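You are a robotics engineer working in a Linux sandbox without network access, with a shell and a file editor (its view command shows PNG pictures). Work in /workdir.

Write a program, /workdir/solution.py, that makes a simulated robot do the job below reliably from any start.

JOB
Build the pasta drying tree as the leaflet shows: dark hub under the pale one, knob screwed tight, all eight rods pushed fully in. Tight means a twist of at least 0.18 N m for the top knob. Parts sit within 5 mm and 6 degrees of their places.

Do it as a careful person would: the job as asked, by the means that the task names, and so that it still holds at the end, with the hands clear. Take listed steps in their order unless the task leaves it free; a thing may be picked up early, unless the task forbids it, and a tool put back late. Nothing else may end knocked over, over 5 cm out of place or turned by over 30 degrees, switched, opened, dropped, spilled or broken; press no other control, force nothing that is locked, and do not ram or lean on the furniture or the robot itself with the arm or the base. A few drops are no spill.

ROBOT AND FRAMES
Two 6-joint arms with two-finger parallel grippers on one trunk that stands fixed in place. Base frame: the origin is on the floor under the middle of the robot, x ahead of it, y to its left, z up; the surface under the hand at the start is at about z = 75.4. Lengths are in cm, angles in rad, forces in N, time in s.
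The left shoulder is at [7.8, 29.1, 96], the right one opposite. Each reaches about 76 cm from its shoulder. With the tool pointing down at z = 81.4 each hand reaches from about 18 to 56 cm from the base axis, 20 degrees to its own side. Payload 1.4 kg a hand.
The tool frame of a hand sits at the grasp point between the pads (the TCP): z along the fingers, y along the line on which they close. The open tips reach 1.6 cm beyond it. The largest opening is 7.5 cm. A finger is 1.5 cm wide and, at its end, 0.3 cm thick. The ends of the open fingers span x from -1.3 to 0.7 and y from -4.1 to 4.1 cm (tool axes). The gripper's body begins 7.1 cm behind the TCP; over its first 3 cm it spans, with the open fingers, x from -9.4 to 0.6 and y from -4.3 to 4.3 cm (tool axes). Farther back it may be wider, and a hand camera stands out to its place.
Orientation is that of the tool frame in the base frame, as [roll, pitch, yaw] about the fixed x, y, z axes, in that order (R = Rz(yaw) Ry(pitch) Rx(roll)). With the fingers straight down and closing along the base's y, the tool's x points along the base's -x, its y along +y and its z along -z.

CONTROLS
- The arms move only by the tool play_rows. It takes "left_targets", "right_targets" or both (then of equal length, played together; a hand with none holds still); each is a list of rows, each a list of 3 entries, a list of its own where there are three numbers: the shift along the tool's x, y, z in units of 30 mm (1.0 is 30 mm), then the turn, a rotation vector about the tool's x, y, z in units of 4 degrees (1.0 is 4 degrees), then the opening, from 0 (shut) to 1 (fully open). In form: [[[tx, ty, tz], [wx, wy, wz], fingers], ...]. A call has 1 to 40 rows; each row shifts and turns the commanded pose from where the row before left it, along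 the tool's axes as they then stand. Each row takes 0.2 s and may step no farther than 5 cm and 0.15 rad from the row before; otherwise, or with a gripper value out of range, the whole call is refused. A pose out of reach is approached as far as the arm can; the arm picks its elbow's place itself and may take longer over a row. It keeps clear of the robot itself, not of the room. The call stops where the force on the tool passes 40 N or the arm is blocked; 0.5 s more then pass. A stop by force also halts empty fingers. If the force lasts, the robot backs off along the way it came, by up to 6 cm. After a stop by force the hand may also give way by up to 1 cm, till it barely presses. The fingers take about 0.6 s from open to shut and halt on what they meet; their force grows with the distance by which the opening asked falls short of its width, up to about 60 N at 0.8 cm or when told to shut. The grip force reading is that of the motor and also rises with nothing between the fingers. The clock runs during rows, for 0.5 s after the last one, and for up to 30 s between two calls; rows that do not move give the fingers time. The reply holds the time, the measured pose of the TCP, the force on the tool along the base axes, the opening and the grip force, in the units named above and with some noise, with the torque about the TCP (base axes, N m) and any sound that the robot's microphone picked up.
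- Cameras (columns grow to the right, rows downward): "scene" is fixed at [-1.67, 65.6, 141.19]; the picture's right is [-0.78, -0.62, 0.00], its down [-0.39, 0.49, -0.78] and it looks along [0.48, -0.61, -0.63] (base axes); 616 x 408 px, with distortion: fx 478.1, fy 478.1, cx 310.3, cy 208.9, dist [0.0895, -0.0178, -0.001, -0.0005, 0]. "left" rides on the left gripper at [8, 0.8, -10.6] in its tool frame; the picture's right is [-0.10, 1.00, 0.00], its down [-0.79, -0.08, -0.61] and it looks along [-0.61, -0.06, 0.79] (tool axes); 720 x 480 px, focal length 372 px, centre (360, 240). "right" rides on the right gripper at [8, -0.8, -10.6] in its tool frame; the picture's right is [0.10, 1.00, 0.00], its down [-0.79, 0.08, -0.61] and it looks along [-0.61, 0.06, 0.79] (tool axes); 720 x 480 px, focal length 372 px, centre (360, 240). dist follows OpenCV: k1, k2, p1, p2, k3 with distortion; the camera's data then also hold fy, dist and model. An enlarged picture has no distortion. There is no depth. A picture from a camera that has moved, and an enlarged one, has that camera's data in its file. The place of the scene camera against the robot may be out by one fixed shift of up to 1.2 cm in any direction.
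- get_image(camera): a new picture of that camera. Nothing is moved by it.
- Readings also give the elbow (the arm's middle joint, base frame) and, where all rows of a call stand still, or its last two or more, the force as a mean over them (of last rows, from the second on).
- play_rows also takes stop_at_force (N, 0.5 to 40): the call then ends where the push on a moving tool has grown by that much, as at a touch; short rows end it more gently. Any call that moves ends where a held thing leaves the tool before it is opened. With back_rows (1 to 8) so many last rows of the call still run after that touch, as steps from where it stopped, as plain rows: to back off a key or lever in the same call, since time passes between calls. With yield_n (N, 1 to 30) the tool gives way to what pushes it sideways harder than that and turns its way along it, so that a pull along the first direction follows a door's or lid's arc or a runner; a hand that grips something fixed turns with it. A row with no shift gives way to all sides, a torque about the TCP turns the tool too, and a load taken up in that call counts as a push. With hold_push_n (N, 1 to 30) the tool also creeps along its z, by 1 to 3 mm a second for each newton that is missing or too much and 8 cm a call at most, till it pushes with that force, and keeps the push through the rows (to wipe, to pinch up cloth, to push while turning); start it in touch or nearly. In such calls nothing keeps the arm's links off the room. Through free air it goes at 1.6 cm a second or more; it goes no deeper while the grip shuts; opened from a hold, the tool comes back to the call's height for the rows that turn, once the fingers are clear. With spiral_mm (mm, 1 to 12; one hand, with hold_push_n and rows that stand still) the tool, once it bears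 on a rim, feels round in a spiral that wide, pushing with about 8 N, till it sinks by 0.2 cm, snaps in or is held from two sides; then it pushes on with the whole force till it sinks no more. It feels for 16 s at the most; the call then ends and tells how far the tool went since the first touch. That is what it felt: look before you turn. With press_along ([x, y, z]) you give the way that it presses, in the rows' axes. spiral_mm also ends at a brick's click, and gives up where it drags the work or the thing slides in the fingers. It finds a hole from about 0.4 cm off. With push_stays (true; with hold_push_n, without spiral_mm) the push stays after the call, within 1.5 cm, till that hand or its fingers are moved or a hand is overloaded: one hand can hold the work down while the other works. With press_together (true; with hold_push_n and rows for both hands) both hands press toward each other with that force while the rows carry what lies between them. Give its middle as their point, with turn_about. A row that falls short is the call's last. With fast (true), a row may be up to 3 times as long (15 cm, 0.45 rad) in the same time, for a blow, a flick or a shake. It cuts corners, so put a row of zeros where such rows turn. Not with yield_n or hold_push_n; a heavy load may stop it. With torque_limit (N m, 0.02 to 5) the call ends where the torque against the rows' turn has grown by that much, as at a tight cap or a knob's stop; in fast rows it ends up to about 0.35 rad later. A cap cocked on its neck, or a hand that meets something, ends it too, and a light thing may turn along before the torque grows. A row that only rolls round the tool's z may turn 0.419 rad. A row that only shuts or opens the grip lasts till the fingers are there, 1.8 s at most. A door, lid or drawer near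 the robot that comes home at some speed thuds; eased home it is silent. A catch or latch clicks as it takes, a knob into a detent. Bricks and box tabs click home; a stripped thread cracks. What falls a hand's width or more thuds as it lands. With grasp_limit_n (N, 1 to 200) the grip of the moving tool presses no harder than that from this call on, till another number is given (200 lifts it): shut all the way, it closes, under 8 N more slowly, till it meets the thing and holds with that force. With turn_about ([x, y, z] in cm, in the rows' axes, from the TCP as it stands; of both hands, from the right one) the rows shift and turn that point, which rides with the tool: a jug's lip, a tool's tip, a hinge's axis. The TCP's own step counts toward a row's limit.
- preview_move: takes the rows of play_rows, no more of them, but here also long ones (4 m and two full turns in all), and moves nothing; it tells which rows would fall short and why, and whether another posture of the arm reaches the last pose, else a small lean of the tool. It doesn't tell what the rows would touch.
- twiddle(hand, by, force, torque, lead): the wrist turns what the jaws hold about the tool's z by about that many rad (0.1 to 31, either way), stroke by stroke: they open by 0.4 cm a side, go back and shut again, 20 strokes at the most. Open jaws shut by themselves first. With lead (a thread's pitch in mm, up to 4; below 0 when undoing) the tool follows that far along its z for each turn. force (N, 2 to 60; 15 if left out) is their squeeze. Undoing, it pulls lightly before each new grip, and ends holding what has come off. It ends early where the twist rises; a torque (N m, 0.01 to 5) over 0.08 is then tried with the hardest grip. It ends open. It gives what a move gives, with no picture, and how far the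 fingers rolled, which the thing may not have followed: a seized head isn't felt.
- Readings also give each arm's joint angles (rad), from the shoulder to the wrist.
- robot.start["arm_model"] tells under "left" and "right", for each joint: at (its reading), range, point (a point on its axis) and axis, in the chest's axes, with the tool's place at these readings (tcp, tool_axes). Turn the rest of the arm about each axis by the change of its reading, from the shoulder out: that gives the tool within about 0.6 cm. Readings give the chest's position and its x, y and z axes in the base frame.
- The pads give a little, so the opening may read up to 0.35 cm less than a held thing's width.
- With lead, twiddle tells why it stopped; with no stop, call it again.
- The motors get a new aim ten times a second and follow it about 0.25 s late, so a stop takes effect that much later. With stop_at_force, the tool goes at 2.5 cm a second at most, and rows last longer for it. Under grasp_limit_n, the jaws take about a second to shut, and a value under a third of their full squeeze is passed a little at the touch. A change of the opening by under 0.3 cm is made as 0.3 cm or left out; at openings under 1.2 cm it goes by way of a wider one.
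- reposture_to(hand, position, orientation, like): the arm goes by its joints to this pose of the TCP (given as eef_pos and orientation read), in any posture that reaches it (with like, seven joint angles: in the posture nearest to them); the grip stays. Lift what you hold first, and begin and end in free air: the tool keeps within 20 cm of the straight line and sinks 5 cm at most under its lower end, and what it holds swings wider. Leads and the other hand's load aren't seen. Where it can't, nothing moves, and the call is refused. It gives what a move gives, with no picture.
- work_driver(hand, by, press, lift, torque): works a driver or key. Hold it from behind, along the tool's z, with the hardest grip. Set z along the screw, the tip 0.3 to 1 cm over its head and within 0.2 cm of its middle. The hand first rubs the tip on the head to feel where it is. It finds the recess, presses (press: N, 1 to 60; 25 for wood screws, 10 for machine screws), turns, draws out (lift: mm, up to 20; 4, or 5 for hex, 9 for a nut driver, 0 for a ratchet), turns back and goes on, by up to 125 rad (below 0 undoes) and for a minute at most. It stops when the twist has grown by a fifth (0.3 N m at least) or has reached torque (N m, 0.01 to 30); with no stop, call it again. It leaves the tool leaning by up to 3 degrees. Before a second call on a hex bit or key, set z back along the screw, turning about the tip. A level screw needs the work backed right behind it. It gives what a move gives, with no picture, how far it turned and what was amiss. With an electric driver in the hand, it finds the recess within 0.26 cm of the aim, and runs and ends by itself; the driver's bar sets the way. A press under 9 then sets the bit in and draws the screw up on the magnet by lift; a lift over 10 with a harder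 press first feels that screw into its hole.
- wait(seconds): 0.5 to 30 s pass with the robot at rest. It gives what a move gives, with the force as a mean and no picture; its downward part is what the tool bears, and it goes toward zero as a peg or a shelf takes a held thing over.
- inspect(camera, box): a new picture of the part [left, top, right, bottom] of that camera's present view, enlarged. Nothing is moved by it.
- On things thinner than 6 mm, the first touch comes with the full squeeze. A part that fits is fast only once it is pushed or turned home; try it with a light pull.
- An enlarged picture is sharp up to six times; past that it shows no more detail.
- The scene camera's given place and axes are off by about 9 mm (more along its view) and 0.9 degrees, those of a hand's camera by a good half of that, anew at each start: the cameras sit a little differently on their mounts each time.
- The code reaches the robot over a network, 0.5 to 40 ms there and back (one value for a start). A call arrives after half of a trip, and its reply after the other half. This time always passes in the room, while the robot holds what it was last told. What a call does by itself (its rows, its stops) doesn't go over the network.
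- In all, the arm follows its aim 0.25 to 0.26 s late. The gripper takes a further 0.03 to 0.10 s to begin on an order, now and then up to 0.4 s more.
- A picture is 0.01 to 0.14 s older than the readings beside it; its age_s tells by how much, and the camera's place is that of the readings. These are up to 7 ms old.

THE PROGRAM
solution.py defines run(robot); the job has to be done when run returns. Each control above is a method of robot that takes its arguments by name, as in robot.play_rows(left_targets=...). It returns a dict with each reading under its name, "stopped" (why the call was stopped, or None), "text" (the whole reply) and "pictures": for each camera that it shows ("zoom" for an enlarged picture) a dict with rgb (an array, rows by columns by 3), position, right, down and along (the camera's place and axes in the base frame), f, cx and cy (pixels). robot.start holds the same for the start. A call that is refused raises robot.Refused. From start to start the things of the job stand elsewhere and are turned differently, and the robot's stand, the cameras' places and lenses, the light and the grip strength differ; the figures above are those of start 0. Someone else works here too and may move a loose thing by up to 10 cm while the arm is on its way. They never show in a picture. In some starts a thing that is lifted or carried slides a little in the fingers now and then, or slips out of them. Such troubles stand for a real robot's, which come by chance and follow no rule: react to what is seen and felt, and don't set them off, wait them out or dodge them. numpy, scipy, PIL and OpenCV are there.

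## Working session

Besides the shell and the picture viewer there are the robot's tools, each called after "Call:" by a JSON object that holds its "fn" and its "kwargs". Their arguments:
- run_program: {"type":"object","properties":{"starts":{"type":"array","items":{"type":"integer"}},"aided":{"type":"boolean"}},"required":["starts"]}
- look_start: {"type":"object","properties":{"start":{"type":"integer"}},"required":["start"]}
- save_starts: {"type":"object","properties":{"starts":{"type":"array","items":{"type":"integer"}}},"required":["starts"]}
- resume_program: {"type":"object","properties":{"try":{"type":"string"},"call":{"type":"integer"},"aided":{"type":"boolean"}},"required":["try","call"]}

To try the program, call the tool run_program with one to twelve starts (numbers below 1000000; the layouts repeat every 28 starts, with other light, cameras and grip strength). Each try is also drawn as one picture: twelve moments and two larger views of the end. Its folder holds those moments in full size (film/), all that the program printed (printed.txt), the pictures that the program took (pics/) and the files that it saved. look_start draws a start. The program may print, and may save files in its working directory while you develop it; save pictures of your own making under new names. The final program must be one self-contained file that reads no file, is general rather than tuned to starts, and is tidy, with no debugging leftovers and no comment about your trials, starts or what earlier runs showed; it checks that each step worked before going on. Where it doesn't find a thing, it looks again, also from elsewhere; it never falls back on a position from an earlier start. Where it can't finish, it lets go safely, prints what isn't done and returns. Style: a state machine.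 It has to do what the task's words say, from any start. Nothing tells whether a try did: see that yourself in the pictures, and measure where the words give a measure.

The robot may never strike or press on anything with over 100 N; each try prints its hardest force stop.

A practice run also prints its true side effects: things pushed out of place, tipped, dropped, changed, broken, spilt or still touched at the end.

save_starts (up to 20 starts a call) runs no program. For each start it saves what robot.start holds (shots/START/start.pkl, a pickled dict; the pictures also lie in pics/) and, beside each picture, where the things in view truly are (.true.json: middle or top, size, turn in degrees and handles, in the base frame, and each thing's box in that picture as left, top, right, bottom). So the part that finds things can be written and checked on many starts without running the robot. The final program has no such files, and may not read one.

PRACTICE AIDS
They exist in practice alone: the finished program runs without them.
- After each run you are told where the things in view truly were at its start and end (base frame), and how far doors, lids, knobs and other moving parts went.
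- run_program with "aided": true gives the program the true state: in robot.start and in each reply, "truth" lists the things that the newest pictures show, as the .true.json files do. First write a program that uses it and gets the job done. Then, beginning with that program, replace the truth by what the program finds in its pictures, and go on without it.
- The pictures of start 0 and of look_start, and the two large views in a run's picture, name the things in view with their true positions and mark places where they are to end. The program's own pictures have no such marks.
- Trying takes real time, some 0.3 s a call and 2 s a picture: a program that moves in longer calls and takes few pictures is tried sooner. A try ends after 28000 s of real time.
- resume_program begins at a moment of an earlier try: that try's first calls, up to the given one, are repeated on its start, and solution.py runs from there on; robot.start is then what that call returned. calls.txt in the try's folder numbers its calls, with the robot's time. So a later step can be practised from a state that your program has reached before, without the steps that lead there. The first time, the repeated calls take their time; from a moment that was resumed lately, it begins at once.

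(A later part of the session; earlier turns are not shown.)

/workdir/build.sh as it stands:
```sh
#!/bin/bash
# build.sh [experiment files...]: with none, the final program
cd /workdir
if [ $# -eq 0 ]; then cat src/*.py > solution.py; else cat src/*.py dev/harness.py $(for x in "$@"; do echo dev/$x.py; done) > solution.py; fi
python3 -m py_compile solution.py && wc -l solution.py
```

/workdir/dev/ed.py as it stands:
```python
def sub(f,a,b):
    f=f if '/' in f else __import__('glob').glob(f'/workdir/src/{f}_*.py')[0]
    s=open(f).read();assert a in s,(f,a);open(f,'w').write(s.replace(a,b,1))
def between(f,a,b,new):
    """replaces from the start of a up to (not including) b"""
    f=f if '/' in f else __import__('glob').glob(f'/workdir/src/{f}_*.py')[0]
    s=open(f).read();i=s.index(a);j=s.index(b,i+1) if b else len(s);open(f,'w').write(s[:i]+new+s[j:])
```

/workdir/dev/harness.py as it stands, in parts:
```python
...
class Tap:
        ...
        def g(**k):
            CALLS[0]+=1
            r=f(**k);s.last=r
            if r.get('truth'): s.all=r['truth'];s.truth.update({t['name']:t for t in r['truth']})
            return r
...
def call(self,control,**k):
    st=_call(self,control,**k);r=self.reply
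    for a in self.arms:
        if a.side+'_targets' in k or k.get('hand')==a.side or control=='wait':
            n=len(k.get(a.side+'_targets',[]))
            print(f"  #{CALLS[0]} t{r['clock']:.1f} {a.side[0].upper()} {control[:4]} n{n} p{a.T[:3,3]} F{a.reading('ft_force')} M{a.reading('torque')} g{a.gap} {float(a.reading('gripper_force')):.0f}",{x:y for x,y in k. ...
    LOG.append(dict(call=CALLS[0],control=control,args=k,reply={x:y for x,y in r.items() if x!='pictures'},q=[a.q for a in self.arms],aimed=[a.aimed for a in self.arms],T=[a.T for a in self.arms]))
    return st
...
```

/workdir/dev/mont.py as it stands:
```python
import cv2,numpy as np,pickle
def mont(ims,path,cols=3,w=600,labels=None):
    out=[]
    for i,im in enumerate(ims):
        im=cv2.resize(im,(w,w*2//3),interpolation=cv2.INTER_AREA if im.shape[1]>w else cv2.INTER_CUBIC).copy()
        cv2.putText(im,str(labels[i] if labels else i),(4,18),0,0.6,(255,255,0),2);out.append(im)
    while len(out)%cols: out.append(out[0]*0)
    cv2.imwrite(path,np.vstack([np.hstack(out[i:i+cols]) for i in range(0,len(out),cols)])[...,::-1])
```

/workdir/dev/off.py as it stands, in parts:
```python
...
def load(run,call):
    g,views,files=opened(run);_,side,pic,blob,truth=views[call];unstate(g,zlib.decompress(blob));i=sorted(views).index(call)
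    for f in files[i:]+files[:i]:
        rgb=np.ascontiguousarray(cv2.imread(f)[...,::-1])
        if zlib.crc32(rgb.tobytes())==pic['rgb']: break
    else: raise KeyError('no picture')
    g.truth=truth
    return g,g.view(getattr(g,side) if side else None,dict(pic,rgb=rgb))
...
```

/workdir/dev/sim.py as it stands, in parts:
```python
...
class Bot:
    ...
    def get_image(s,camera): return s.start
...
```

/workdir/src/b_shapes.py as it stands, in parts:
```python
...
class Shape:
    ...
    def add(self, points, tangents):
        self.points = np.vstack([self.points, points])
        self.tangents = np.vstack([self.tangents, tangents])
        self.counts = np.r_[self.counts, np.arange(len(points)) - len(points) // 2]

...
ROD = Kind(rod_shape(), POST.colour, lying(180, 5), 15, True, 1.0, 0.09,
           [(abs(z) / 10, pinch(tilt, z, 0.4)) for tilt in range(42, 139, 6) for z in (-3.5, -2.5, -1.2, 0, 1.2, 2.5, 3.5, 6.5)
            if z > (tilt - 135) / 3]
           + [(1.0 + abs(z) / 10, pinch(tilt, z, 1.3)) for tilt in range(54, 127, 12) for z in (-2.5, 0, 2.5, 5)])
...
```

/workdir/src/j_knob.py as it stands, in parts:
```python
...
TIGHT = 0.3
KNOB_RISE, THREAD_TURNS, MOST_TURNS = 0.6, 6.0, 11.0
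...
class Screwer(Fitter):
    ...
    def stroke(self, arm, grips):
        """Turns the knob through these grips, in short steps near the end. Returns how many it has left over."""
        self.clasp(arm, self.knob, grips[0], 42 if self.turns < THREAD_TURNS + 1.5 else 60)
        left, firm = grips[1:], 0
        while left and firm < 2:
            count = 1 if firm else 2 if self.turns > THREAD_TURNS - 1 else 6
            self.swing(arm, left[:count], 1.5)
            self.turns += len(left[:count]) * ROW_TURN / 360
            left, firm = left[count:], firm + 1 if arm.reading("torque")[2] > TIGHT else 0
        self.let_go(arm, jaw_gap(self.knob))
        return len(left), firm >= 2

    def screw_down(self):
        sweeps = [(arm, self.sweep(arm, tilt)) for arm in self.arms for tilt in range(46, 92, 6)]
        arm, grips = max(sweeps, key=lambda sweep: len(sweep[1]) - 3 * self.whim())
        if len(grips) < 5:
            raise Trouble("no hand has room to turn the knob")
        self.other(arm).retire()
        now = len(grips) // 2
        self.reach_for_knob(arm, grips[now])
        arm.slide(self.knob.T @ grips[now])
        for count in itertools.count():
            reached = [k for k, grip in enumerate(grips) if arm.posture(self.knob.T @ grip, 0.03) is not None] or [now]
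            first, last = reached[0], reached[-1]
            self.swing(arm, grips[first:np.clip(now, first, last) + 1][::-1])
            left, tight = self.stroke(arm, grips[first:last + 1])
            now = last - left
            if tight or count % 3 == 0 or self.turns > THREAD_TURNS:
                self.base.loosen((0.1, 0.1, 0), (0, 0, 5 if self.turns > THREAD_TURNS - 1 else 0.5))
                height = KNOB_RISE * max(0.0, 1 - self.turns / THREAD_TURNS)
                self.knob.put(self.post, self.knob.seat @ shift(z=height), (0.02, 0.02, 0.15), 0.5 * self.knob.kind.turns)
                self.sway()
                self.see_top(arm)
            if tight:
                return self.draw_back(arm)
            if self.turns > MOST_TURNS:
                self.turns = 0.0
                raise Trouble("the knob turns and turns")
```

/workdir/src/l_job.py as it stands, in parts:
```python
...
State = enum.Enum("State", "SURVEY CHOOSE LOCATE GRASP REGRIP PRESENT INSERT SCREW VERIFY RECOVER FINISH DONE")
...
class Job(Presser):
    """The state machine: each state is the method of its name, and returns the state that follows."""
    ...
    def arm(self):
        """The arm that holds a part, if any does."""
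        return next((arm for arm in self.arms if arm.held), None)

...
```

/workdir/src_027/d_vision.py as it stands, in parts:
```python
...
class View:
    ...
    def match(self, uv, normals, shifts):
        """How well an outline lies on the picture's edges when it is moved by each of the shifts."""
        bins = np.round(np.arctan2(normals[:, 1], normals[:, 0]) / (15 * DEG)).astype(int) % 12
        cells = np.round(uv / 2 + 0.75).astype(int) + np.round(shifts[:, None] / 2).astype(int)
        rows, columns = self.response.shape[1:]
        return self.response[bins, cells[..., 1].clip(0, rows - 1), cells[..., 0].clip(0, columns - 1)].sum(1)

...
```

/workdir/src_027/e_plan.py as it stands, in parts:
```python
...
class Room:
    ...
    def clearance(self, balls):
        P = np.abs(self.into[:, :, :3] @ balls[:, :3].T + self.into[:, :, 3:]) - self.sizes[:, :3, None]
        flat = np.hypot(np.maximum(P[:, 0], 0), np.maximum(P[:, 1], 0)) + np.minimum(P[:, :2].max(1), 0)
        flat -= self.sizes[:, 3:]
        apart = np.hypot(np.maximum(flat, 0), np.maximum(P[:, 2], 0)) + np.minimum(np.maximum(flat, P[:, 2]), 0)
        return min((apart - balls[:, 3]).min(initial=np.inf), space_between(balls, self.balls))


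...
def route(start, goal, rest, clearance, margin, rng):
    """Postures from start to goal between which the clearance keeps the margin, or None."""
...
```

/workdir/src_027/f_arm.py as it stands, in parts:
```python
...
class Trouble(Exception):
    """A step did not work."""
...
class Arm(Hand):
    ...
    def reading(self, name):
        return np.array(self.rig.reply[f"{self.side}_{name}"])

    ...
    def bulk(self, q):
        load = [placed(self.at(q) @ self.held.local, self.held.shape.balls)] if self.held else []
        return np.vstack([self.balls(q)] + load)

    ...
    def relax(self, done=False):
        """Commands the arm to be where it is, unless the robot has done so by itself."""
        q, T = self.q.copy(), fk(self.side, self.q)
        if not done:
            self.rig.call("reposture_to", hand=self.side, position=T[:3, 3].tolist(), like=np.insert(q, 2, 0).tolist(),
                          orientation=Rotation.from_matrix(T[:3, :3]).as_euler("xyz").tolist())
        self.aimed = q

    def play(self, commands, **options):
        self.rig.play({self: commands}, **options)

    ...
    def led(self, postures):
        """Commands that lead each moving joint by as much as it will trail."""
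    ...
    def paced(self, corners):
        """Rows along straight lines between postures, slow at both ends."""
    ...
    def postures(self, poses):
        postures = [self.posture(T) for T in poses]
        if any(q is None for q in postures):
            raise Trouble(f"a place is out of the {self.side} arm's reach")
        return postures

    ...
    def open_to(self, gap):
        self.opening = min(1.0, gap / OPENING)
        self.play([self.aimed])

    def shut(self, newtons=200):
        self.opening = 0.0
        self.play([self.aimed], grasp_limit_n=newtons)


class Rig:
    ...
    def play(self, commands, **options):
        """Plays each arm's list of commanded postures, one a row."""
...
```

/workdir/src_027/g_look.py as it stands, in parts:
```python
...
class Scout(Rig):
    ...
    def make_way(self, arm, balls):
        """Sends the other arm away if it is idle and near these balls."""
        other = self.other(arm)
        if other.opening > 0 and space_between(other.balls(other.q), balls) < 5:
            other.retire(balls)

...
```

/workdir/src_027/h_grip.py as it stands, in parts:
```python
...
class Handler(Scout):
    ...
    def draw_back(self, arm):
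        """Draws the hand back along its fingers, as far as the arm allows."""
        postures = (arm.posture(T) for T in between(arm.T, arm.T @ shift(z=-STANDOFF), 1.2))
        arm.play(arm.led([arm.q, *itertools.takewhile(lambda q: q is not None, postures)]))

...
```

```bash
cd /workdir/dev; cat sim.py | cut -c1-260; head -8 lib.py | cut -c1-200
```

```text
"""Offline dry run of the state machine: ideal arms, perfect pictures. sim.py LAYOUTS [seed] [first rod only...]"""
from lib import *
import traceback
true_mount=lambda side,p:camera_mount(side)
def desc(T):
    z=T[:3,2];az=math.atan2(z[1],z[0])/DEG;t=math.acos(-z[2])/DEG;r=rotvec(aim(az,t).T@T[:3,:3])[2]/DEG
    return f"az{az:.0f}t{t:.0f}r{r:.0f}"
class Bot:
    class Refused(Exception): pass
    def preview_move(s,**k): return dict(text='')
    def get_image(s,camera): return s.start
    def inspect(s,camera,box):
        p=dict(s.start['pictures'][camera]);p.pop('dist',None);k=p['rgb'].shape[1]/(box[2]-box[0])
        p.update(f=p['f']*k,cx=(p['cx']-box[0])*k,cy=(p['cy']-box[1])*k);return dict(pictures=dict(zoom=p))
View.peaks=lambda s,uv,n,reach:(np.zeros((len(uv),1)),np.full((len(uv),1),.85))
def breaks(s,points,things):
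    seen=minimum_filter1d(s.sees(points.reshape(-1,3),things,.35).reshape(points.shape[:2]),7).sum(0)>=3;return seen*(SLIPS==0)*1.,seen
View.breaks=breaks
VERB=os.environ.get('V')
class Dry(Job):
    def __init__(s,n,seed,yaw=0):
        b=Bot();b.start=pickle.load(open(f'/workdir/shots/{n}/start.pkl','rb'));s.TR={t['name']:t for f in glob.glob(f'/workdir/shots/{n}/pics/*.true.json') for t in json.load(open(f))['things']}
        super().__init__(b);s.reply=dict(s.reply);s.clock=0;s.pics=0;s.n=n;s.loaded=False;s.yaw=yaw;s.line='';s.worst=9
        r=np.random.default_rng(seed*100+n)
        if seed:
            for a in s.arms: s.belief.x[a.joints.start:a.joints.start+6]=r.normal(size=6)*np.array([1,1.7,2,2,2,3])*DEG
        s.TR.setdefault('marble base',dict(centre={24:(58,3,0),16:(53,8,0),27:(53,8,0)}.get(n)));bx,by,_=s.TR['marble base']['centre'];s.true_board=shift(bx-1,by,76.6);k=s.TR.get('top knob',dict(centre=[bx+5,by-14,78.2],tilt=0));t=k['tilt']
        R=np.eye(3) if t<5 else rx(t*DEG) if t<60 else ry(90*DEG)
        s.places={s.base:pose(rz(yaw*DEG),(1,0,0)),s.post:STAND,s.hubs[0]:shift(10,23,1.4),s.hubs[1]:shift(10,32.5,1.4),s.knob:inv(s.true_board)@pose(R,k['centre']),**dict(zip(s.rods,NOTCHES))}
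        s.solid=Room([(s.board.shape,s.true_board),(s.surroundings,s.true_board)]+[(p.shape,s.true_board@T) for p,T in s.places.items()])
    def call(s,control,**k): s.clock+=.5
    def play(s,commands,**o):
        commands=s.spaced(commands);n=max(map(len,commands.values()));s.clock+=.5+.2*n
        for i in range(n):
            for a,Q in commands.items():
                d=offset(fk(a.side,a.aimed),fk(a.side,Q[i]));assert norm(d[:3])<=5 and norm(d[3:])<=.15,('row',d)
                a.aimed=Q[i]
                if leeway(Q[i])<-.03: s.say(f'LIMIT{leeway(Q[i]):.2f}')
                if not s.board.known: s.worst=min(s.worst,s.solid.clearance(a.balls(Q[i])))
            c=space_between(*[read_balls(a.side,a.aimed) for a in s.arms])
            if c<-.9: s.say(f'SELF{c:.1f}')
        for a,Q in commands.items():
            if not s.loaded: a.bias*=0;a.turn_to(2*Q[-1]-a.command(Q[-1]))
            a.gap=a.opening*OPENING or (s.knob if a.held is None and s.arm or s.part is s.knob else s.part).kind.width-.1
            s.reply[a.side+'_torque']=[0,0,.4*(s.turns>6)]
    def say(s,t):
        if not s.line.endswith(t): s.line+=' '+t
    def find_board(s,views):
        s.board.put(None,s.true_board,(2.5,2.5,.4),(.05,.05,3));s.say(f'clear{s.worst:.1f}')
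        for p,T in s.places.items(): p.put(s.board,T,.05,.5*p.kind.turns)
        for v in views: s.examine(v)
        return True
    def spot(s,views,part,*a,**k):
        if not part.known: s.set_down(part,s.places[part])
        s.set_down(part,part.local);ok=s.examine(views[-1],part)
        if not ok and a: s.say('UNSEEN '+part.name)
        return True
    def view(s,*a,**k): s.pics+=1;return super().view(*a,**k)
    def examine(s,view,*targets):
        f=Fit(s.belief,view,s.things);f.refine((1,));f.undo();f.commit()
        if VERB: print('     look',getattr(view.frame,'side','scene'),f'{view.f:.0f}',{t.name:n for t,n in f.sought.items() if t in targets})
        seen=[t for t in targets if f.sought.get(t,0)>=10]
        for t in seen: s.place_lengthwise(view,t)
        return seen
    def feed(s,arm,part,newtons,step,bottom,until=-.2):
        h=.7 if part.kind is ROD else KNOB_RISE*(part is s.knob);arm.slide(s.tool_for(part,h));s.clock+=part.depth/step*1.2+4
    def squeeze(s,arm,rod,socket):
        arm.slide(s.tool_for(rod,0));s.loaded=True;s.say(f'push {arm.side[0]} {desc(arm.T)} z{apply(inv(rod.local),(0,0,0))[2]:.0f} hold {desc(s.other(arm).T)}')
        s.failures+=1;super().squeeze(arm,rod,socket);s.failures-=1;s.loaded=False;return 0
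    def approach(s,arm,part,tol):
        ok=super().approach(arm,part,tol);s.say(f'd{norm(part.doubt()):.2f}'+('' if ok else '!'));return ok
    def take(s,arm,part,grip): super().take(arm,part,grip);s.say(f'take {arm.side[0]} {desc(arm.T)}')
    def lay_down(s,arm,stop): super().lay_down(arm,stop);s.say(f'LAY{stop.T[:2,3]}')
    def stroke(s,arm,grips):
        if s.turns==0: s.say(f'screw {arm.side[0]} {len(grips)} {desc(arm.T)}')
        return super().stroke(arm,grips)
    def seen_in_seat(s,part):
        p=s.pics;ok=super().seen_in_seat(part);s.say(f'seat{s.pics-p}'+(f' {part.doubt_of_height():.2f}' if ok else 'NO'));return ok
    def go_on(s,stop=None):
        state=State.SURVEY;t0=t1=time.process_time();bad=0
        while state is not State.DONE and state is not State.FINISH and bad<8:
            if stop and stop(s,state): return state
            try:
                was=state;state=getattr(s,state.name.lower())()
                if was is State.VERIFY and state is State.CHOOSE:
                    d=s.part.home[:3,2];out(f' {s.part.name[:6]:6s}'+(f'{math.atan2(d[1],d[0])/DEG:5.0f}' if s.part.kind is ROD else '')+s.line+f' [{time.process_time()-t1:.0f}s]');s.line='';t1=time.process_time()
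            except Trouble as e: s.say(f'TROUBLE({state.name}: {e})');s.failures+=1;s.retries+=1;bad+=1;state=State.RECOVER
        out(f'LAYOUT {s.n} {s.TR["marble base"]["centre"][:2]} {state.name} {s.line} troubles {bad} clock {s.clock:.0f} pics {s.pics} cpu {time.process_time()-t0:.0f}')
import builtins
out=functools.partial(builtins.print,flush=True)
import lib;lib.print=lambda *a:None;lib.true_mount=true_mount
if __name__=='__main__':
    for n in eval(sys.argv[1]):
        try: Dry(n,int(sys.argv[2]),float(os.environ.get('YAW',0))).go_on()
        except Exception: traceback.print_exc()
import pickle,json,sys,glob,time,os
os.environ.setdefault('OMP_NUM_THREADS','1');os.environ.setdefault('OPENBLAS_NUM_THREADS','1')
sys.path.insert(0,'/workdir/dev')
for _f in sorted(glob.glob('/workdir/src/[a-w]_*.py')): exec(compile(open(_f).read(),_f,'exec'),globals())
from mont import mont
np.set_printoptions(precision=2,suppress=True,linewidth=200)
def overlay(fit,scale=1):
    view=fit.view
```

```bash
cd /workdir/dev; cat > t46.py <<'E'
# knob's turn against the post, from the last strokes to the end
import pickle,glob,sys,re,numpy as np
for d in sorted(x for a in sys.argv[1:] for x in glob.glob(f'/workdir/runs/{a}*')):
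    V=[]
    with open(d+'/views.pkl','rb') as f:
        while True:
            try: v=pickle.load(f);V.append((v[0],v[4]))
            except EOFError: break
    tight=None
    for l in open(d+'/printed.txt'):
        m=re.match(r'  #(\d+)',l)
        if m: n=int(m[1])
        if re.match(r'> stroke \(\d+, (np.)?True',l): tight=n
    if not tight: continue
    Y=[]
    for c,T in V:
        k=[t for t in T or [] if 'knob' in t['name']];p=[t for t in T or [] if 'post' in t['name']]
        if c>=tight and k and p: Y.append((k[0]['yaw']-p[0]['yaw']+180)%360-180)
    print(d[-12:],Y[0],'->',Y[-1],'range',min(Y),max(Y))
E
python3 t46.py 026 027; head -3 ../runs/027_start112/calls.txt | cut -c1-300; ls ../runs/027_start112 | grep -v snap_
```

```text
026_start100 137.0 -> 137.0 range 136.0 137.0
026_start111 17.0 -> 17.0 range 17.0 17.0
/026_start57 85.0 -> 85.0 range 84.0 85.0
/026_start59 -67.0 -> -67.0 range -68.0 -67.0
/026_start62 113.0 -> 112.0 range 112.0 113.0
/026_start69 -116.0 -> -116.0 range -117.0 -116.0
/026_start71 141.0 -> 142.0 range 141.0 142.0
/026_start76 121.0 -> 122.0 range 121.0 122.0
/026_start77 -83.0 -> -82.0 range -83.0 -82.0
/026_start78 130.0 -> 130.0 range 130.0 130.0
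/026_start95 71.0 -> 71.0 range 70.0 71.0
027_start112 -7.0 -> -8.0 range -8.0 -7.0
027_start114 0.0 -> 0.0 range 0.0 0.0
027_start116 13.0 -> 13.0 range 12.0 13.0
027_start117 172.0 -> 173.0 range 172.0 173.0
027_start118 100.0 -> 100.0 range 100.0 100.0
027_start119 20.0 -> 20.0 range 20.0 21.0
027_start120 42.0 -> 42.0 range 42.0 42.0
027_start121 47.0 -> 47.0 range 47.0 48.0
027_start122 18.0 -> 18.0 range 18.0 18.0
027_start124 -139.0 -> -138.0 range -139.0 -138.0
027_start126 155.0 -> 155.0 range 155.0 155.0
027_start129 -166.0 -> -165.0 range -166.0 -165.0
1 1.0 s reposture_to
2 1.7 s reposture_to
3 4.5 s play_rows
calls.txt
film
film.png
log.pkl
pics
printed.txt
solution.py
start.pkl
v0007_left.jpg
v0007_right.jpg
v0009_left.jpg
v0010_left.jpg
v0012_left.jpg
v0013_left.jpg
v0015_right.jpg
v0016_right.jpg
v0019_left.jpg
v0020_left.jpg
v0023_right.jpg
v0027_right.jpg
v0030_right.jpg
v0032_left.jpg
v0033_scene.jpg
v0035_left.jpg
v0036_scene.jpg
v0038_left.jpg
v0041_right.jpg
v0042_left.jpg
v0058_left.jpg
v0060_left.jpg
v0061_left.jpg
v0064_left.jpg
v0068_left.jpg
v0070_left.jpg
v0072_right.jpg
v0074_left.jpg
v0075_right.jpg
v0093_left.jpg
v0095_left.jpg
v0096_left.jpg
v0099_left.jpg
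v0104_left.jpg
v0106_left.jpg
v0108_right.jpg
v0112_left.jpg
v0113_right.jpg
v0130_left.jpg
v0132_right.jpg
v0133_right.jpg
v0137_left.jpg
v0141_left.jpg
v0143_left.jpg
v0145_right.jpg
v0148_left.jpg
v0149_right.jpg
v0161_left.jpg
v0165_left.jpg
v0175_left.jpg
v0201_left.jpg
v0227_left.jpg
v0252_left.jpg
v0277_left.jpg
v0313_left.jpg
v0328_left.jpg
v0336_left.jpg
v0339_left.jpg
v0342_right.jpg
v0346_right.jpg
v0348_right.jpg
v0350_left.jpg
v0353_right.jpg
v0354_left.jpg
v0365_left.jpg
v0368_left.jpg
v0392_left.jpg
v0395_right.jpg
v0399_right.jpg
v0401_right.jpg
v0403_left.jpg
v0406_right.jpg
v0407_left.jpg
v0408_scene.jpg
v0410_left.jpg
v0413_right.jpg
v0414_left.jpg
v0415_scene.jpg
v0423_left.jpg
v0426_left.jpg
v0450_left.jpg
v0453_left.jpg
v0457_left.jpg
v0459_left.jpg
v0461_right.jpg
v0465_left.jpg
v0466_right.jpg
v0467_scene.jpg
v0469_right.jpg
v0471_left.jpg
v0472_right.jpg
v0473_scene.jpg
v0482_right.jpg
v0485_right.jpg
v0509_left.jpg
v0512_left.jpg
v0516_left.jpg
v0518_left.jpg
v0520_right.jpg
v0523_left.jpg
v0524_right.jpg
v0535_right.jpg
v0538_right.jpg
v0562_left.jpg
v0565_right.jpg
v0569_right.jpg
v0571_right.jpg
v0573_left.jpg
v0577_right.jpg
v0578_left.jpg
v0579_scene.jpg
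v0581_left.jpg
v0583_right.jpg
v0584_left.jpg
v0592_left.jpg
v0596_left.jpg
v0620_left.jpg
v0623_left.jpg
v0627_left.jpg
v0629_left.jpg
v0631_right.jpg
v0634_left.jpg
v0635_right.jpg
v0636_scene.jpg
v0638_right.jpg
v0640_left.jpg
v0641_right.jpg
v0649_right.jpg
v0652_right.jpg
v0676_left.jpg
v0679_right.jpg
v0683_right.jpg
v0685_right.jpg
v0687_left.jpg
v0689_right.jpg
v0690_left.jpg
v0700_left.jpg
v0704_left.jpg
v0728_left.jpg
v0731_left.jpg
v0735_left.jpg
v0737_left.jpg
v0739_right.jpg
v0743_left.jpg
v0744_right.jpg
v0752_right.jpg
v0755_right.jpg
v0779_left.jpg
views.pkl
```

```bash
cd /workdir/dev; cat > xd.py <<'E'
# drops parts on purpose while they are carried
_bring=Job.bring;DROPPED=set();DR=[None]
def bring(g,arm,T):
    p=arm.held
    if DR[0] is None: DR[0]=np.random.default_rng(int(g.robot.start['pictures']['scene']['rgb'].sum()))
    if p and p not in DROPPED:
        DROPPED.add(p)
        if DR[0].random()<(1.0 if p.kind is ROD else 0.5):
            q,=arm.postures([T]);g.make_way(arm,arm.bulk(q))
            corners=route(arm.q,q,arm.rest,arm.clearance(),1.2,g.rng)
            rows=arm.led(arm.paced(corners));frac=DR[0].choice([0,0.15,0.4,0.8]);n=int(frac*len(rows))
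            if n: arm.play(rows[:n])
            arm.open_to(p.kind.width+1.2);g.call('wait',seconds=1.0);arm.shut();g.call('wait',seconds=1.0);g.robot.get_image(camera='scene')
            print('!! DROPPED',p.name,frac,'from',p.T[:3,3],[(t['centre'],t['yaw'],t['tilt']) for t in g.robot.all if p.name.split()[0 if 'hub' in p.name or 'rod' in p.name else -1] in t['name'] and (p.kind is not ROD or abs(t['yaw'])>1 or abs(t['centre'][2]-78.1)>.05)])
            arm.relax();raise Trouble('a move was cut short: dropped')
    _bring(g,arm,T)
Job.bring=bring
_choose=Job.choose
Job.choose=lambda s:State.FINISH if sum(p.fitted for p in s.parts)>=7 else _choose(s)
PATIENCE=30
E
python3 - <<'E'
from ed import *
sub('j','''        """Turns the knob through these grips, in short steps near the end. Returns how many it has left over."""
''','''        """Turns the knob through these grips, in short steps near the end.

        Returns how many grips are left over, and the twist if that has stayed high for two steps.
        """
''')
sub('j','''        left, firm = grips[1:], 0
        while left and firm < 2:
            count = 1 if firm else 2 if self.turns > THREAD_TURNS - 1 else 6
''','''        left, firm = grips[1:], []
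        while left and len(firm) < 2:
            count = 1 if firm else 2 if self.turns > THREAD_TURNS - 1 else 6
''')
sub('j','''            left, firm = left[count:], firm + 1 if arm.reading("torque")[2] > TIGHT else 0
''','''            twist = arm.reading("torque")[2]
            left, firm = left[count:], firm + [twist] if twist > TIGHT else []
''')
sub('j','return len(left), firm >= 2','return len(left), max(firm) if len(firm) == 2 else None')
sub('j','''            if tight:
                return self.draw_back(arm)
''','''            if tight:
                print(f"the knob is tightened with {tight:.2f} N m")
                return self.draw_back(arm)
''')
E
cd ..; ./build.sh xj xd; sed -n 1,200p dev/harness.py | sed -n 13,75p | cut -c1-220
```

```text
2508 solution.py
class Tap:
    def __init__(s,robot): s.robot=robot;s.start=robot.start;s.Refused=robot.Refused;s.truth={t['name']:t for t in robot.start.get('truth') or []}
    def __getattr__(s,name):
        f=getattr(s.robot,name)
        def g(**k):
            CALLS[0]+=1
            r=f(**k);s.last=r
            if r.get('truth'): s.all=r['truth'];s.truth.update({t['name']:t for t in r['truth']})
            return r
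        return g
def extra(r): return ' | '.join(l for l in r['text'].split('\n') if l and not l.startswith(('left_','right_','chest','clock','left joints','right joints')))
_call=Rig.call
def call(self,control,**k):
    st=_call(self,control,**k);r=self.reply
    for a in self.arms:
        if a.side+'_targets' in k or k.get('hand')==a.side or control=='wait':
            n=len(k.get(a.side+'_targets',[]))
            print(f"  #{CALLS[0]} t{r['clock']:.1f} {a.side[0].upper()} {control[:4]} n{n} p{a.T[:3,3]} F{a.reading('ft_force')} M{a.reading('torque')} g{a.gap} {float(a.reading('gripper_force')):.0f}",{x:y for x,y in k.
    LOG.append(dict(call=CALLS[0],control=control,args=k,reply={x:y for x,y in r.items() if x!='pictures'},q=[a.q for a in self.arms],aimed=[a.aimed for a in self.arms],T=[a.T for a in self.arms]))
    return st
Rig.call=call
_examine=Scout.examine
def examine(self,view,*targets):
    before={t:inv(view.T)@t.T for t in targets};Tb=inv(self.board.T)@view.frame.T;x0=self.belief.x.copy()
    out=_examine(self,view,*targets)
    f=Fit(self.belief,view,self.things);x=self.belief.x.copy();f.refine((1,));self.belief.x=x
    name=getattr(view.frame,'side','scene')
    print(f"  #{CALLS[0]} look {name} f{view.f:.0f} hand{dg(offset(Tb,inv(self.board.T)@view.frame.T))}",' '.join(f"{t.name}:{f.found[t]:.0f}/{f.sought[t]}" for t in f.sought),'|',' '.join(f"{t.name}{'' if t in out else 
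    cv2.imwrite(f'v{CALLS[0]:04d}_{name}.jpg',overlay(view,self.things)[...,::-1],[1,80])
    LOG.append(dict(call=CALLS[0],control='look',side=name,q=[a.q for a in self.arms],T=inv(self.board.T)@view.frame.T,things={t.name:inv(self.board.T)@t.T for t in self.things},sought={t.name:n for t,n in f.sought.items
    return out
Scout.examine=examine
def frames_of(g): return [g.tripod,g.board,g.base,g.post,*g.hubs,g.knob,*g.rods]+g.arms
def state(g):
    frames=frames_of(g);ids={id(f):i for i,f in enumerate(frames)}
    def enc(v):
        if id(v) in ids: return ('@',ids[id(v)])
        if isinstance(v,(list,tuple,set)): return type(v)(enc(x) for x in v)
        if isinstance(v,dict): return {enc(k):enc(x) for k,x in v.items()}
        return v
    skip=('small','belief','shape','rig','robot','rests','reply','surroundings','arms','hubs','rods','parts','kind')
    return pickle.dumps(dict(x=g.belief.x,cov=g.belief.cov,calls=CALLS[0],clock=g.reply['clock'],reply={k:v for k,v in g.reply.items() if k not in('pictures','truth')},
        state=[{k:enc(v) for k,v in vars(f).items() if k not in skip and not callable(v)} for f in frames+[g]]))
def unstate(g,blob):
    d=pickle.loads(blob);frames=frames_of(g);g.belief.x,g.belief.cov=d['x'],d['cov'];CALLS[0]=d['calls'];g.reply=d['reply']
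    def dec(v):
        if isinstance(v,tuple) and len(v)==2 and isinstance(v[0],str) and v[0]=='@': return frames[v[1]]
        if isinstance(v,(list,tuple,set)): return type(v)(dec(x) for x in v)
        if isinstance(v,dict): return {dec(k):dec(x) for k,x in v.items()}
        return v
    for f,st in zip(frames+[g],d['state']): vars(f).update({k:dec(v) for k,v in st.items()})
    return d
def start_of(g): return {k:v for k,v in g.robot.start.items() if k!='truth'}
_view=Rig.view
def view(self,arm,picture=None,around=()):
    v=_view(self,arm,picture,around)
    if picture is None and isinstance(self.robot,Tap):
        if not os.path.exists('start.pkl'): pickle.dump(start_of(self),open('start.pkl','wb'))
        pic=dict(next(iter(self.robot.last['pictures'].values())));pic['rgb']=zlib.crc32(np.ascontiguousarray(pic['rgb']).tobytes())
        with open('views.pkl','ab') as f: pickle.dump((CALLS[0],arm and arm.side,pic,zlib.compress(state(self),1),self.robot.last.get('truth')),f)
    return v
Rig.view=view
def snapshot(g,tag):
```

Call:
{"fn": "run_program", "kwargs": {"starts": [130,131,135,137,138,139,141,143], "aided": true}}

```text
start 130: the program ran to its end; ended at 1044 s after 574 calls; force stops 0; side effects: none; picture: runs/028_start130/film.png
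truly, at the start (base frame, cm): square post middle [52.0, -29.0, 90.8], turned -90.0 degrees; dark hub middle [52.0, 26.0, 78.0], turned -90.0 degrees; drying rod middle [36.0, 24.5, 78.1], turned 0.0 degrees; drying rod middle [36.0, 28.7, 78.1], turned 0.0 degrees; drying rod middle [36.0, 32.9, 78.1], turned 0.0 degrees; drying rod middle [36.0, 37.1, 78.1], turned 0.0 degrees; pale hub middle [52.0, 35.5, 78.0], turned -90.0 degrees; drying rod middle [36.0, -18.5, 78.1], turned 0.0 degrees; drying rod middle [36.0, -22.7, 78.1], turned 0.0 degrees; drying rod middle [36.0, -26.9, 78.1], turned 0.0 degrees; drying rod middle [36.0, -31.1, 78.1], turned 0.0 degrees; top knob middle [49.4, -22.2, 78.2], turned -14.0 degrees; marble base middle [43.0, 3.0, 78.9], turned -90.0 degrees; blue work board middle [42.0, 3.0, 77.5], turned -90.0 degrees
truly, at the end (base frame, cm): square post middle [43.0, 3.0, 92.0], turned -90.0 degrees; dark hub middle [43.0, 3.0, 100.7], turned -90.0 degrees; drying rod middle [43.0, 12.0, 100.6], turned 90.0 degrees; drying rod middle [36.0, 28.7, 78.1], turned 0.0 degrees; drying rod middle [36.0, 32.9, 78.1], turned 0.0 degrees; drying rod middle [36.0, 37.1, 78.1], turned 0.0 degrees; pale hub middle [43.0, 3.0, 103.5], turned -135.0 degrees; drying rod middle [52.1, 2.8, 100.7], turned -2.0 degrees; drying rod middle [36.0, -22.7, 78.1], turned 0.0 degrees; drying rod middle [36.0, -26.9, 78.1], turned 0.0 degrees; drying rod middle [36.0, -31.1, 78.1], turned 0.0 degrees; top knob middle [43.0, 3.0, 106.5], turned 12.0 degrees; marble base middle [43.0, 3.0, 78.9], turned -90.0 degrees; blue work board middle [42.0, 3.0, 77.5], turned -90.0 degrees
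26.46 -30.57 101.31] F[-1.3  1.8  0.3] M[-0.01  0.03 -0.09] g5.06 0   
.........................................................................................................................................................................................................................................................................................................................................................................................................................................................................................................................................................................................................................................................................................................................................................................................................................................................................................................................................................................................................................................................................................................................................................................................................................................................................................................................................................................................................................................................................................................................................................................................................................................................................................................................................................................................................................................................................................................................................................................................................................................................................................................................................................................................................................................................................................................................................................................................................................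.......................................................................
wall 2131 cpu 160 calls 574

start 131: the program ran to its end; ended at 999 s after 320 calls; force stops 0; side effects: none; picture: runs/028_start131/film.png
truly, at the start (base frame, cm): square post middle [52.0, -34.0, 90.8], turned -90.0 degrees; dark hub middle [52.0, 21.0, 78.0], turned -90.0 degrees; drying rod middle [36.0, 19.5, 78.1], turned 0.0 degrees; drying rod middle [36.0, 23.7, 78.1], turned 0.0 degrees; drying rod middle [36.0, 27.9, 78.1], turned 0.0 degrees; drying rod middle [36.0, 32.1, 78.1], turned 0.0 degrees; pale hub middle [52.0, 30.5, 78.0], turned -90.0 degrees; drying rod middle [36.0, -23.5, 78.1], turned 0.0 degrees; drying rod middle [36.0, -27.7, 78.1], turned 0.0 degrees; drying rod middle [36.0, -31.9, 78.1], turned 0.0 degrees; drying rod middle [36.0, -36.1, 78.1], turned 0.0 degrees; top knob middle [56.0, -27.3, 78.2], turned 47.0 degrees; marble base middle [43.0, -2.0, 78.9], turned -90.0 degrees; blue work board middle [42.0, -2.0, 77.5], turned -90.0 degrees
truly, at the end (base frame, cm): square post middle [41.9, -15.6, 77.7], turned -141.0 degrees; dark hub middle [48.8, 47.0, 78.0], turned -95.0 degrees; pale hub middle [49.7, 56.4, 78.0], turned -95.0 degrees; drying rod middle [28.7, 4.2, 78.1], turned -5.0 degrees; drying rod middle [28.3, 0.0, 78.1], turned -5.0 degrees; drying rod middle [27.8, -4.1, 78.1], turned -5.0 degrees; drying rod middle [27.0, -8.3, 78.1], turned -6.0 degrees; top knob middle [48.3, -1.5, 78.2], turned 42.0 degrees; marble base middle [37.7, 24.9, 78.9], turned -95.0 degrees; blue work board middle [36.7, 25.0, 77.5], turned -95.0 degrees
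17 p[ 27.4 -30.7 101.8] F[1.9 0.4 2.1] M[ 0.06  0.04 -0.02] g3.72 0   
.........................................................................................................................................................................................................................................................................................................................................................................................................................................................................................................................................................................................................................................................................................................................................................................................................................................................................................................................................................................................................................................................................................................................................................................................................................................................................................................................................................................................................................................................................................................................................................................................................................................................................................................................................................................................................................................................................................................................................................................................................................................................................................................................................................................................................................................................................................................................................................................................................................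.......................................................................
wall 2287 cpu 539 calls 320

start 135: the program ran to its end; ended at 467 s after 251 calls; force stops 0; side effects: none; picture: runs/028_start135/film.png
truly, at the start (base frame, cm): square post middle [57.0, -29.0, 90.8], turned -90.0 degrees; dark hub middle [57.0, 26.0, 78.0], turned -90.0 degrees; drying rod middle [41.0, 24.5, 78.1], turned 0.0 degrees; drying rod middle [41.0, 28.7, 78.1], turned 0.0 degrees; drying rod middle [41.0, 32.9, 78.1], turned 0.0 degrees; drying rod middle [41.0, 37.1, 78.1], turned 0.0 degrees; pale hub middle [57.0, 35.5, 78.0], turned -90.0 degrees; drying rod middle [41.0, -18.5, 78.1], turned 0.0 degrees; drying rod middle [41.0, -22.7, 78.1], turned 0.0 degrees; drying rod middle [41.0, -26.9, 78.1], turned 0.0 degrees; drying rod middle [41.0, -31.1, 78.1], turned 0.0 degrees; top knob middle [52.8, -24.5, 78.2], turned 140.0 degrees; marble base middle [48.0, 3.0, 78.9], turned -90.0 degrees; blue work board middle [47.0, 3.0, 77.5], turned -90.0 degrees
truly, at the end (base frame, cm): square post middle [48.0, 3.0, 92.0], turned -91.0 degrees; dark hub middle [48.0, 3.0, 100.7], turned -1.0 degrees; drying rod middle [41.0, 24.5, 78.1], turned 0.0 degrees; drying rod middle [41.0, 28.7, 78.1], turned 0.0 degrees; drying rod middle [41.0, 32.9, 78.1], turned 0.0 degrees; drying rod middle [41.0, 37.1, 78.1], turned 0.0 degrees; pale hub middle [57.8, 13.2, 79.4], turned -7.0 degrees; drying rod middle [41.0, -18.5, 78.1], turned 0.0 degrees; drying rod middle [41.0, -22.7, 78.1], turned 0.0 degrees; drying rod middle [41.0, -26.9, 78.1], turned 0.0 degrees; drying rod middle [41.0, -31.1, 78.1], turned 0.0 degrees; top knob middle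 [52.8, -24.5, 78.2], turned 140.0 degrees; marble base middle [48.0, 3.0, 78.9], turned -90.0 degrees; blue work board middle [47.0, 3.0, 77.5], turned -90.0 degrees
 28.32 -30.36 101.67] F[-0.8  0.  -0.2] M[-0.01  0.03 -0.02] g3.71 0   
.................................................................................................................................................................................................................................................................................................................................................................................................................................................................................................................................................................................................................................................................................................................................................................................................................................................................................................................................................................................................................................................................................................................................................................................................................................................................................................................................................................................................................................................................................................................................................................................................................................................................................................................................................................................................................................................................................................................................................................................................................................................................................................................................................................................................................................................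...............................................................................................................................................................................................................................................
wall 902 cpu 125 calls 251

start 137: the program ran to its end; ended at 1087 s after 596 calls; force stops 0; side effects: none; picture: runs/028_start137/film.png
truly, at the start (base frame, cm): square post middle [57.0, -29.0, 90.8], turned -90.0 degrees; dark hub middle [57.0, 26.0, 78.0], turned -90.0 degrees; drying rod middle [41.0, 24.5, 78.1], turned 0.0 degrees; drying rod middle [41.0, 28.7, 78.1], turned 0.0 degrees; drying rod middle [41.0, 32.9, 78.1], turned 0.0 degrees; drying rod middle [41.0, 37.1, 78.1], turned 0.0 degrees; pale hub middle [57.0, 35.5, 78.0], turned -90.0 degrees; drying rod middle [41.0, -18.5, 78.1], turned 0.0 degrees; drying rod middle [41.0, -22.7, 78.1], turned 0.0 degrees; drying rod middle [41.0, -26.9, 78.1], turned 0.0 degrees; drying rod middle [41.0, -31.1, 78.1], turned 0.0 degrees; top knob middle [49.5, -14.7, 78.2], turned -159.0 degrees; marble base middle [48.0, 3.0, 78.9], turned -90.0 degrees; blue work board middle [47.0, 3.0, 77.5], turned -90.0 degrees
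truly, at the end (base frame, cm): square post middle [48.0, 3.0, 92.0], turned -90.0 degrees; dark hub middle [48.0, 3.1, 100.7], turned -90.0 degrees; drying rod middle [47.9, 12.1, 100.4], turned 91.0 degrees; drying rod middle [41.0, 28.7, 78.1], turned 0.0 degrees; drying rod middle [41.0, 32.9, 78.1], turned 0.0 degrees; drying rod middle [41.0, 37.1, 78.1], turned 0.0 degrees; pale hub middle [48.0, 3.1, 103.5], turned 45.0 degrees; drying rod middle [57.1, 2.8, 100.7], turned -2.0 degrees; drying rod middle [41.0, -22.7, 78.1], turned 0.0 degrees; drying rod middle [41.0, -26.9, 78.1], turned 0.0 degrees; drying rod middle [41.0, -31.1, 78.1], turned 0.0 degrees; top knob middle [48.0, 3.0, 106.5], turned 177.0 degrees; marble base middle [48.0, 3.0, 78.9], turned -90.0 degrees; blue work board middle [47.0, 3.0, 77.5], turned -90.0 degrees
26.78 -30.85 101.2 ] F[-2.8  2.6 -1.4] M[-0.04  0.04 -0.09] g5.07 0   
...........................................................................................................................................................................................................................................................................................................................................................................................................................................................................................................................................................................................................................................................................................................................................................................................................................................................................................................................................................................................................................................................................................................................................................................................................................................................................................................................................................................................................................................................................................................................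.....................................................................................................................................................................................................................................................................................................................................................................................................................................................................................................................................................................................................................................................................................................................................................................................................................................................................................................................................................................
wall 2158 cpu 194 calls 596

start 138: the program ran to its end; ended at 426 s after 237 calls; force stops 0; side effects: none; picture: runs/028_start138/film.png
truly, at the start (base frame, cm): square post middle [47.0, -29.0, 90.8], turned -90.0 degrees; dark hub middle [47.0, 26.0, 78.0], turned -90.0 degrees; drying rod middle [31.0, 24.5, 78.1], turned 0.0 degrees; drying rod middle [31.0, 28.7, 78.1], turned 0.0 degrees; drying rod middle [31.0, 32.9, 78.1], turned 0.0 degrees; drying rod middle [31.0, 37.1, 78.1], turned 0.0 degrees; pale hub middle [47.0, 35.5, 78.0], turned -90.0 degrees; drying rod middle [31.0, -18.5, 78.1], turned 0.0 degrees; drying rod middle [31.0, -22.7, 78.1], turned 0.0 degrees; drying rod middle [31.0, -26.9, 78.1], turned 0.0 degrees; drying rod middle [31.0, -31.1, 78.1], turned 0.0 degrees; top knob middle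 [25.8, -36.5, 77.6], turned -113.0 degrees; marble base middle [38.0, 3.0, 78.9], turned -90.0 degrees; blue work board middle [37.0, 3.0, 77.5], turned -90.0 degrees; pasta tree leaflet middle [67.5, 3.0, 88.7], turned -90.0 degrees
truly, at the end (base frame, cm): square post middle [38.0, 3.0, 92.0], turned -90.0 degrees; drying rod middle [31.0, 24.5, 78.1], turned 0.0 degrees; drying rod middle [31.0, 28.7, 78.1], turned 0.0 degrees; drying rod middle [31.0, 32.9, 78.1], turned 0.0 degrees; drying rod middle [31.0, 37.1, 78.1], turned 0.0 degrees; pale hub middle [38.0, 3.0, 103.5], turned -136.0 degrees; drying rod middle [31.0, -18.5, 78.1], turned 0.0 degrees; drying rod middle [31.0, -22.8, 78.1], turned 0.0 degrees; drying rod middle [31.0, -26.9, 78.1], turned 0.0 degrees; drying rod middle [31.0, -31.1, 78.1], turned 0.0 degrees; top knob middle [28.6, -20.5, 78.2], turned 147.0 degrees; marble base middle [38.0, 3.0, 78.9], turned -90.0 degrees; blue work board middle [37.0, 3.0, 77.5], turned -90.0 degrees
 p[ 26.5  -31.46 100.91] F[ 0.2 -0.2  1.6] M[0.02 0.03 0.05] g1.91 0   
........................................................................................................................................................................................................................................................................................................................................................................................................................................................................................................................................................................................................................................................................................................................................................................................................................................................................................................................................................................................................................................................................................................................................................................................................................................................................................................................................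........................................................................................................................................................................................................................................................................................................................................................................................................................................................................................................................................................................................................................................................................................................................................................................................................................................................................................................................................................................................................................................................................................................................................................
wall 784 cpu 118 calls 237

start 139: the program ran to its end; ended at 377 s after 209 calls; force stops 0; side effects: none; picture: runs/028_start139/film.png
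truly, at the start (base frame, cm): square post middle [62.0, -24.0, 90.8], turned -90.0 degrees; dark hub middle [62.0, 31.0, 78.0], turned -90.0 degrees; drying rod middle [46.0, 29.5, 78.1], turned 0.0 degrees; drying rod middle [46.0, 33.7, 78.1], turned 0.0 degrees; drying rod middle [46.0, 37.9, 78.1], turned 0.0 degrees; drying rod middle [46.0, 42.1, 78.1], turned 0.0 degrees; pale hub middle [62.0, 40.5, 78.0], turned -90.0 degrees; drying rod middle [46.0, -13.5, 78.1], turned 0.0 degrees; drying rod middle [46.0, -17.7, 78.1], turned 0.0 degrees; drying rod middle [46.0, -21.9, 78.1], turned 0.0 degrees; drying rod middle [46.0, -26.1, 78.1], turned 0.0 degrees; top knob middle [70.4, -12.6, 77.0], turned -86.0 degrees
truly, at the end (base frame, cm): square post middle [53.0, 8.0, 92.0], turned -91.0 degrees; dark hub middle [53.0, 8.0, 100.7], turned -91.0 degrees; drying rod middle [46.0, 29.5, 78.1], turned 0.0 degrees; drying rod middle [46.0, 33.7, 78.1], turned 0.0 degrees; drying rod middle [46.0, 37.9, 78.1], turned 0.0 degrees; drying rod middle [46.0, 42.1, 78.1], turned 0.0 degrees; pale hub middle [61.5, 17.5, 78.0], turned -114.0 degrees; drying rod middle [46.0, -13.5, 78.1], turned 0.0 degrees; drying rod middle [46.0, -17.7, 78.1], turned 0.0 degrees; drying rod middle [46.0, -21.9, 78.1], turned 0.0 degrees; drying rod middle [46.0, -26.1, 78.1], turned 0.0 degrees; top knob middle [70.4, -12.6, 77.0], turned -86.0 degrees; marble base middle [53.0, 8.0, 78.9], turned -90.0 degrees; blue work board middle [52.0, 8.0, 77.5], turned -90.0 degrees
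 p[ 27.5  -31.   101.03] F[0.8 0.7 0.6] M[-0.04  0.06 -0.01] g3.72 0   
........................................................................................................................................................................................................................................................................................................................................................................................................................................................................................................................................................................................................................................................................................................................................................................................................................................................................................................................................................................................................................................................................................................................................................................................................................................................................................................................................................................................................................................................................................................................................................................................................................................................................................................................................................................................................................................................................................................................................................................................................................................................................................................................................................................................................................................................................................................................................................................................................................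........................................................................
wall 735 cpu 106 calls 209

start 141: the program ran to its end; ended at 965 s after 299 calls; force stops 0; side effects: none; picture: runs/028_start141/film.png
truly, at the start (base frame, cm): square post middle [57.0, -29.0, 90.8], turned -90.0 degrees; dark hub middle [57.0, 26.0, 78.0], turned -90.0 degrees; drying rod middle [41.0, 24.5, 78.1], turned 0.0 degrees; drying rod middle [41.0, 28.7, 78.1], turned 0.0 degrees; drying rod middle [41.0, 32.9, 78.1], turned 0.0 degrees; drying rod middle [41.0, 37.1, 78.1], turned 0.0 degrees; pale hub middle [57.0, 35.5, 78.0], turned -90.0 degrees; drying rod middle [41.0, -18.5, 78.1], turned 0.0 degrees; drying rod middle [41.0, -22.7, 78.1], turned 0.0 degrees; drying rod middle [41.0, -26.9, 78.1], turned 0.0 degrees; drying rod middle [41.0, -31.1, 78.1], turned 0.0 degrees; top knob middle [56.1, -23.6, 78.2], turned -109.0 degrees; marble base middle [48.0, 3.0, 78.9], turned -90.0 degrees; blue work board middle [47.0, 3.0, 77.5], turned -90.0 degrees
truly, at the end (base frame, cm): square post middle [44.3, -10.6, 78.3], turned 44.0 degrees; dark hub middle [52.9, 51.6, 78.0], turned -94.0 degrees; drying rod middle [36.8, 51.2, 78.1], turned -4.0 degrees; drying rod middle [37.1, 55.4, 78.1], turned -4.0 degrees; drying rod middle [37.4, 59.6, 78.1], turned -4.0 degrees; drying rod middle [37.7, 63.8, 78.1], turned -4.0 degrees; pale hub middle [53.6, 61.0, 78.0], turned -94.0 degrees; drying rod middle [33.8, 8.4, 78.1], turned -4.0 degrees; drying rod middle [33.5, 4.2, 78.1], turned -4.0 degrees; drying rod middle [33.2, 0.0, 78.1], turned -4.0 degrees; drying rod middle [32.9, -4.2, 78.1], turned -4.0 degrees; top knob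 middle [48.5, 2.2, 78.2], turned -113.0 degrees; marble base middle [42.3, 29.3, 78.9], turned -94.0 degrees; blue work board middle [41.3, 29.4, 77.5], turned -94.0 degrees
p[ 26.64 -31.15 100.27] F[2.  1.6 0.9] M[-0.06  0.01  0.  ] g3.72 0   
..........................................................................................................................................................................................................................................................................................................................................................................................................................................................................................................................................................................................................................................................................................................................................................................................................................................................................................................................................................................................................................................................................................................................................................................................................................................................................................................................................................................................................................................................................................................................................................................................................................................................................................................................................................................................................................................................................................................................................................................................................................................................................................................................................................................................................................................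......................................................................................................................................................................................................................................................
wall 2243 cpu 507 calls 299

start 143: the program ran to its end; ended at 1802 s after 635 calls; force stops 0; side effects: none; picture: runs/028_start143/film.png
truly, at the start (base frame, cm): square post middle [52.0, -39.0, 90.8], turned -90.0 degrees; dark hub middle [52.0, 16.0, 78.0], turned -90.0 degrees; drying rod middle [36.0, 14.5, 78.1], turned 0.0 degrees; drying rod middle [36.0, 18.7, 78.1], turned 0.0 degrees; drying rod middle [36.0, 22.9, 78.1], turned 0.0 degrees; drying rod middle [36.0, 27.1, 78.1], turned 0.0 degrees; pale hub middle [52.0, 25.5, 78.0], turned -90.0 degrees; drying rod middle [36.0, -28.5, 78.1], turned 0.0 degrees; drying rod middle [36.0, -32.7, 78.1], turned 0.0 degrees; drying rod middle [36.0, -36.9, 78.1], turned 0.0 degrees; drying rod middle [36.0, -41.1, 78.1], turned 0.0 degrees; top knob middle [56.4, -27.3, 78.2], turned 175.0 degrees; marble base middle [43.0, -7.0, 78.9], turned -90.0 degrees; blue work board middle [42.0, -7.0, 77.5], turned -90.0 degrees
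truly, at the end (base frame, cm): square post middle [43.0, -7.0, 92.0], turned -91.0 degrees; dark hub middle [43.0, -7.0, 100.7], turned 88.0 degrees; drying rod middle [36.0, 14.5, 78.1], turned 0.0 degrees; drying rod middle [36.0, 18.7, 78.1], turned 0.0 degrees; drying rod middle [36.0, 22.9, 78.1], turned 0.0 degrees; drying rod middle [36.0, 27.1, 78.1], turned 0.0 degrees; pale hub middle [49.1, 2.4, 79.4], turned -49.0 degrees; drying rod middle [36.0, -28.5, 78.1], turned 0.0 degrees; drying rod middle [36.0, -32.7, 78.1], turned 0.0 degrees; drying rod middle [36.0, -36.9, 78.1], turned 0.0 degrees; drying rod middle [36.0, -41.1, 78.1], turned 0.0 degrees; top knob middle [56.4, -27.3, 78.2], turned 175.0 degrees; marble base middle [43.0, -7.0, 78.9], turned -90.0 degrees; blue work board middle [42.0, -7.0, 77.5], turned -90.0 degrees
26.48 -31.67 101.28] F[ 0.2 -0.3  1.3] M[-0.02  0.04  0.01] g7.44 0   
.........................................................................................................................................................................................................................................................................................................................................................................................................................................................................................................................................................................................................................................................................................................................................................................................................................................................................................................................................................................................................................................................................................................................................................................................................................................................................................................................................................................................................................................................................................................................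.......................................................................................................................................................................................................................................................................................................................................................................................................................................................................................................................................................................................................................................................................................................................................................................................................................................................................................................................................................................
wall 2878 cpu 834 calls 635
```

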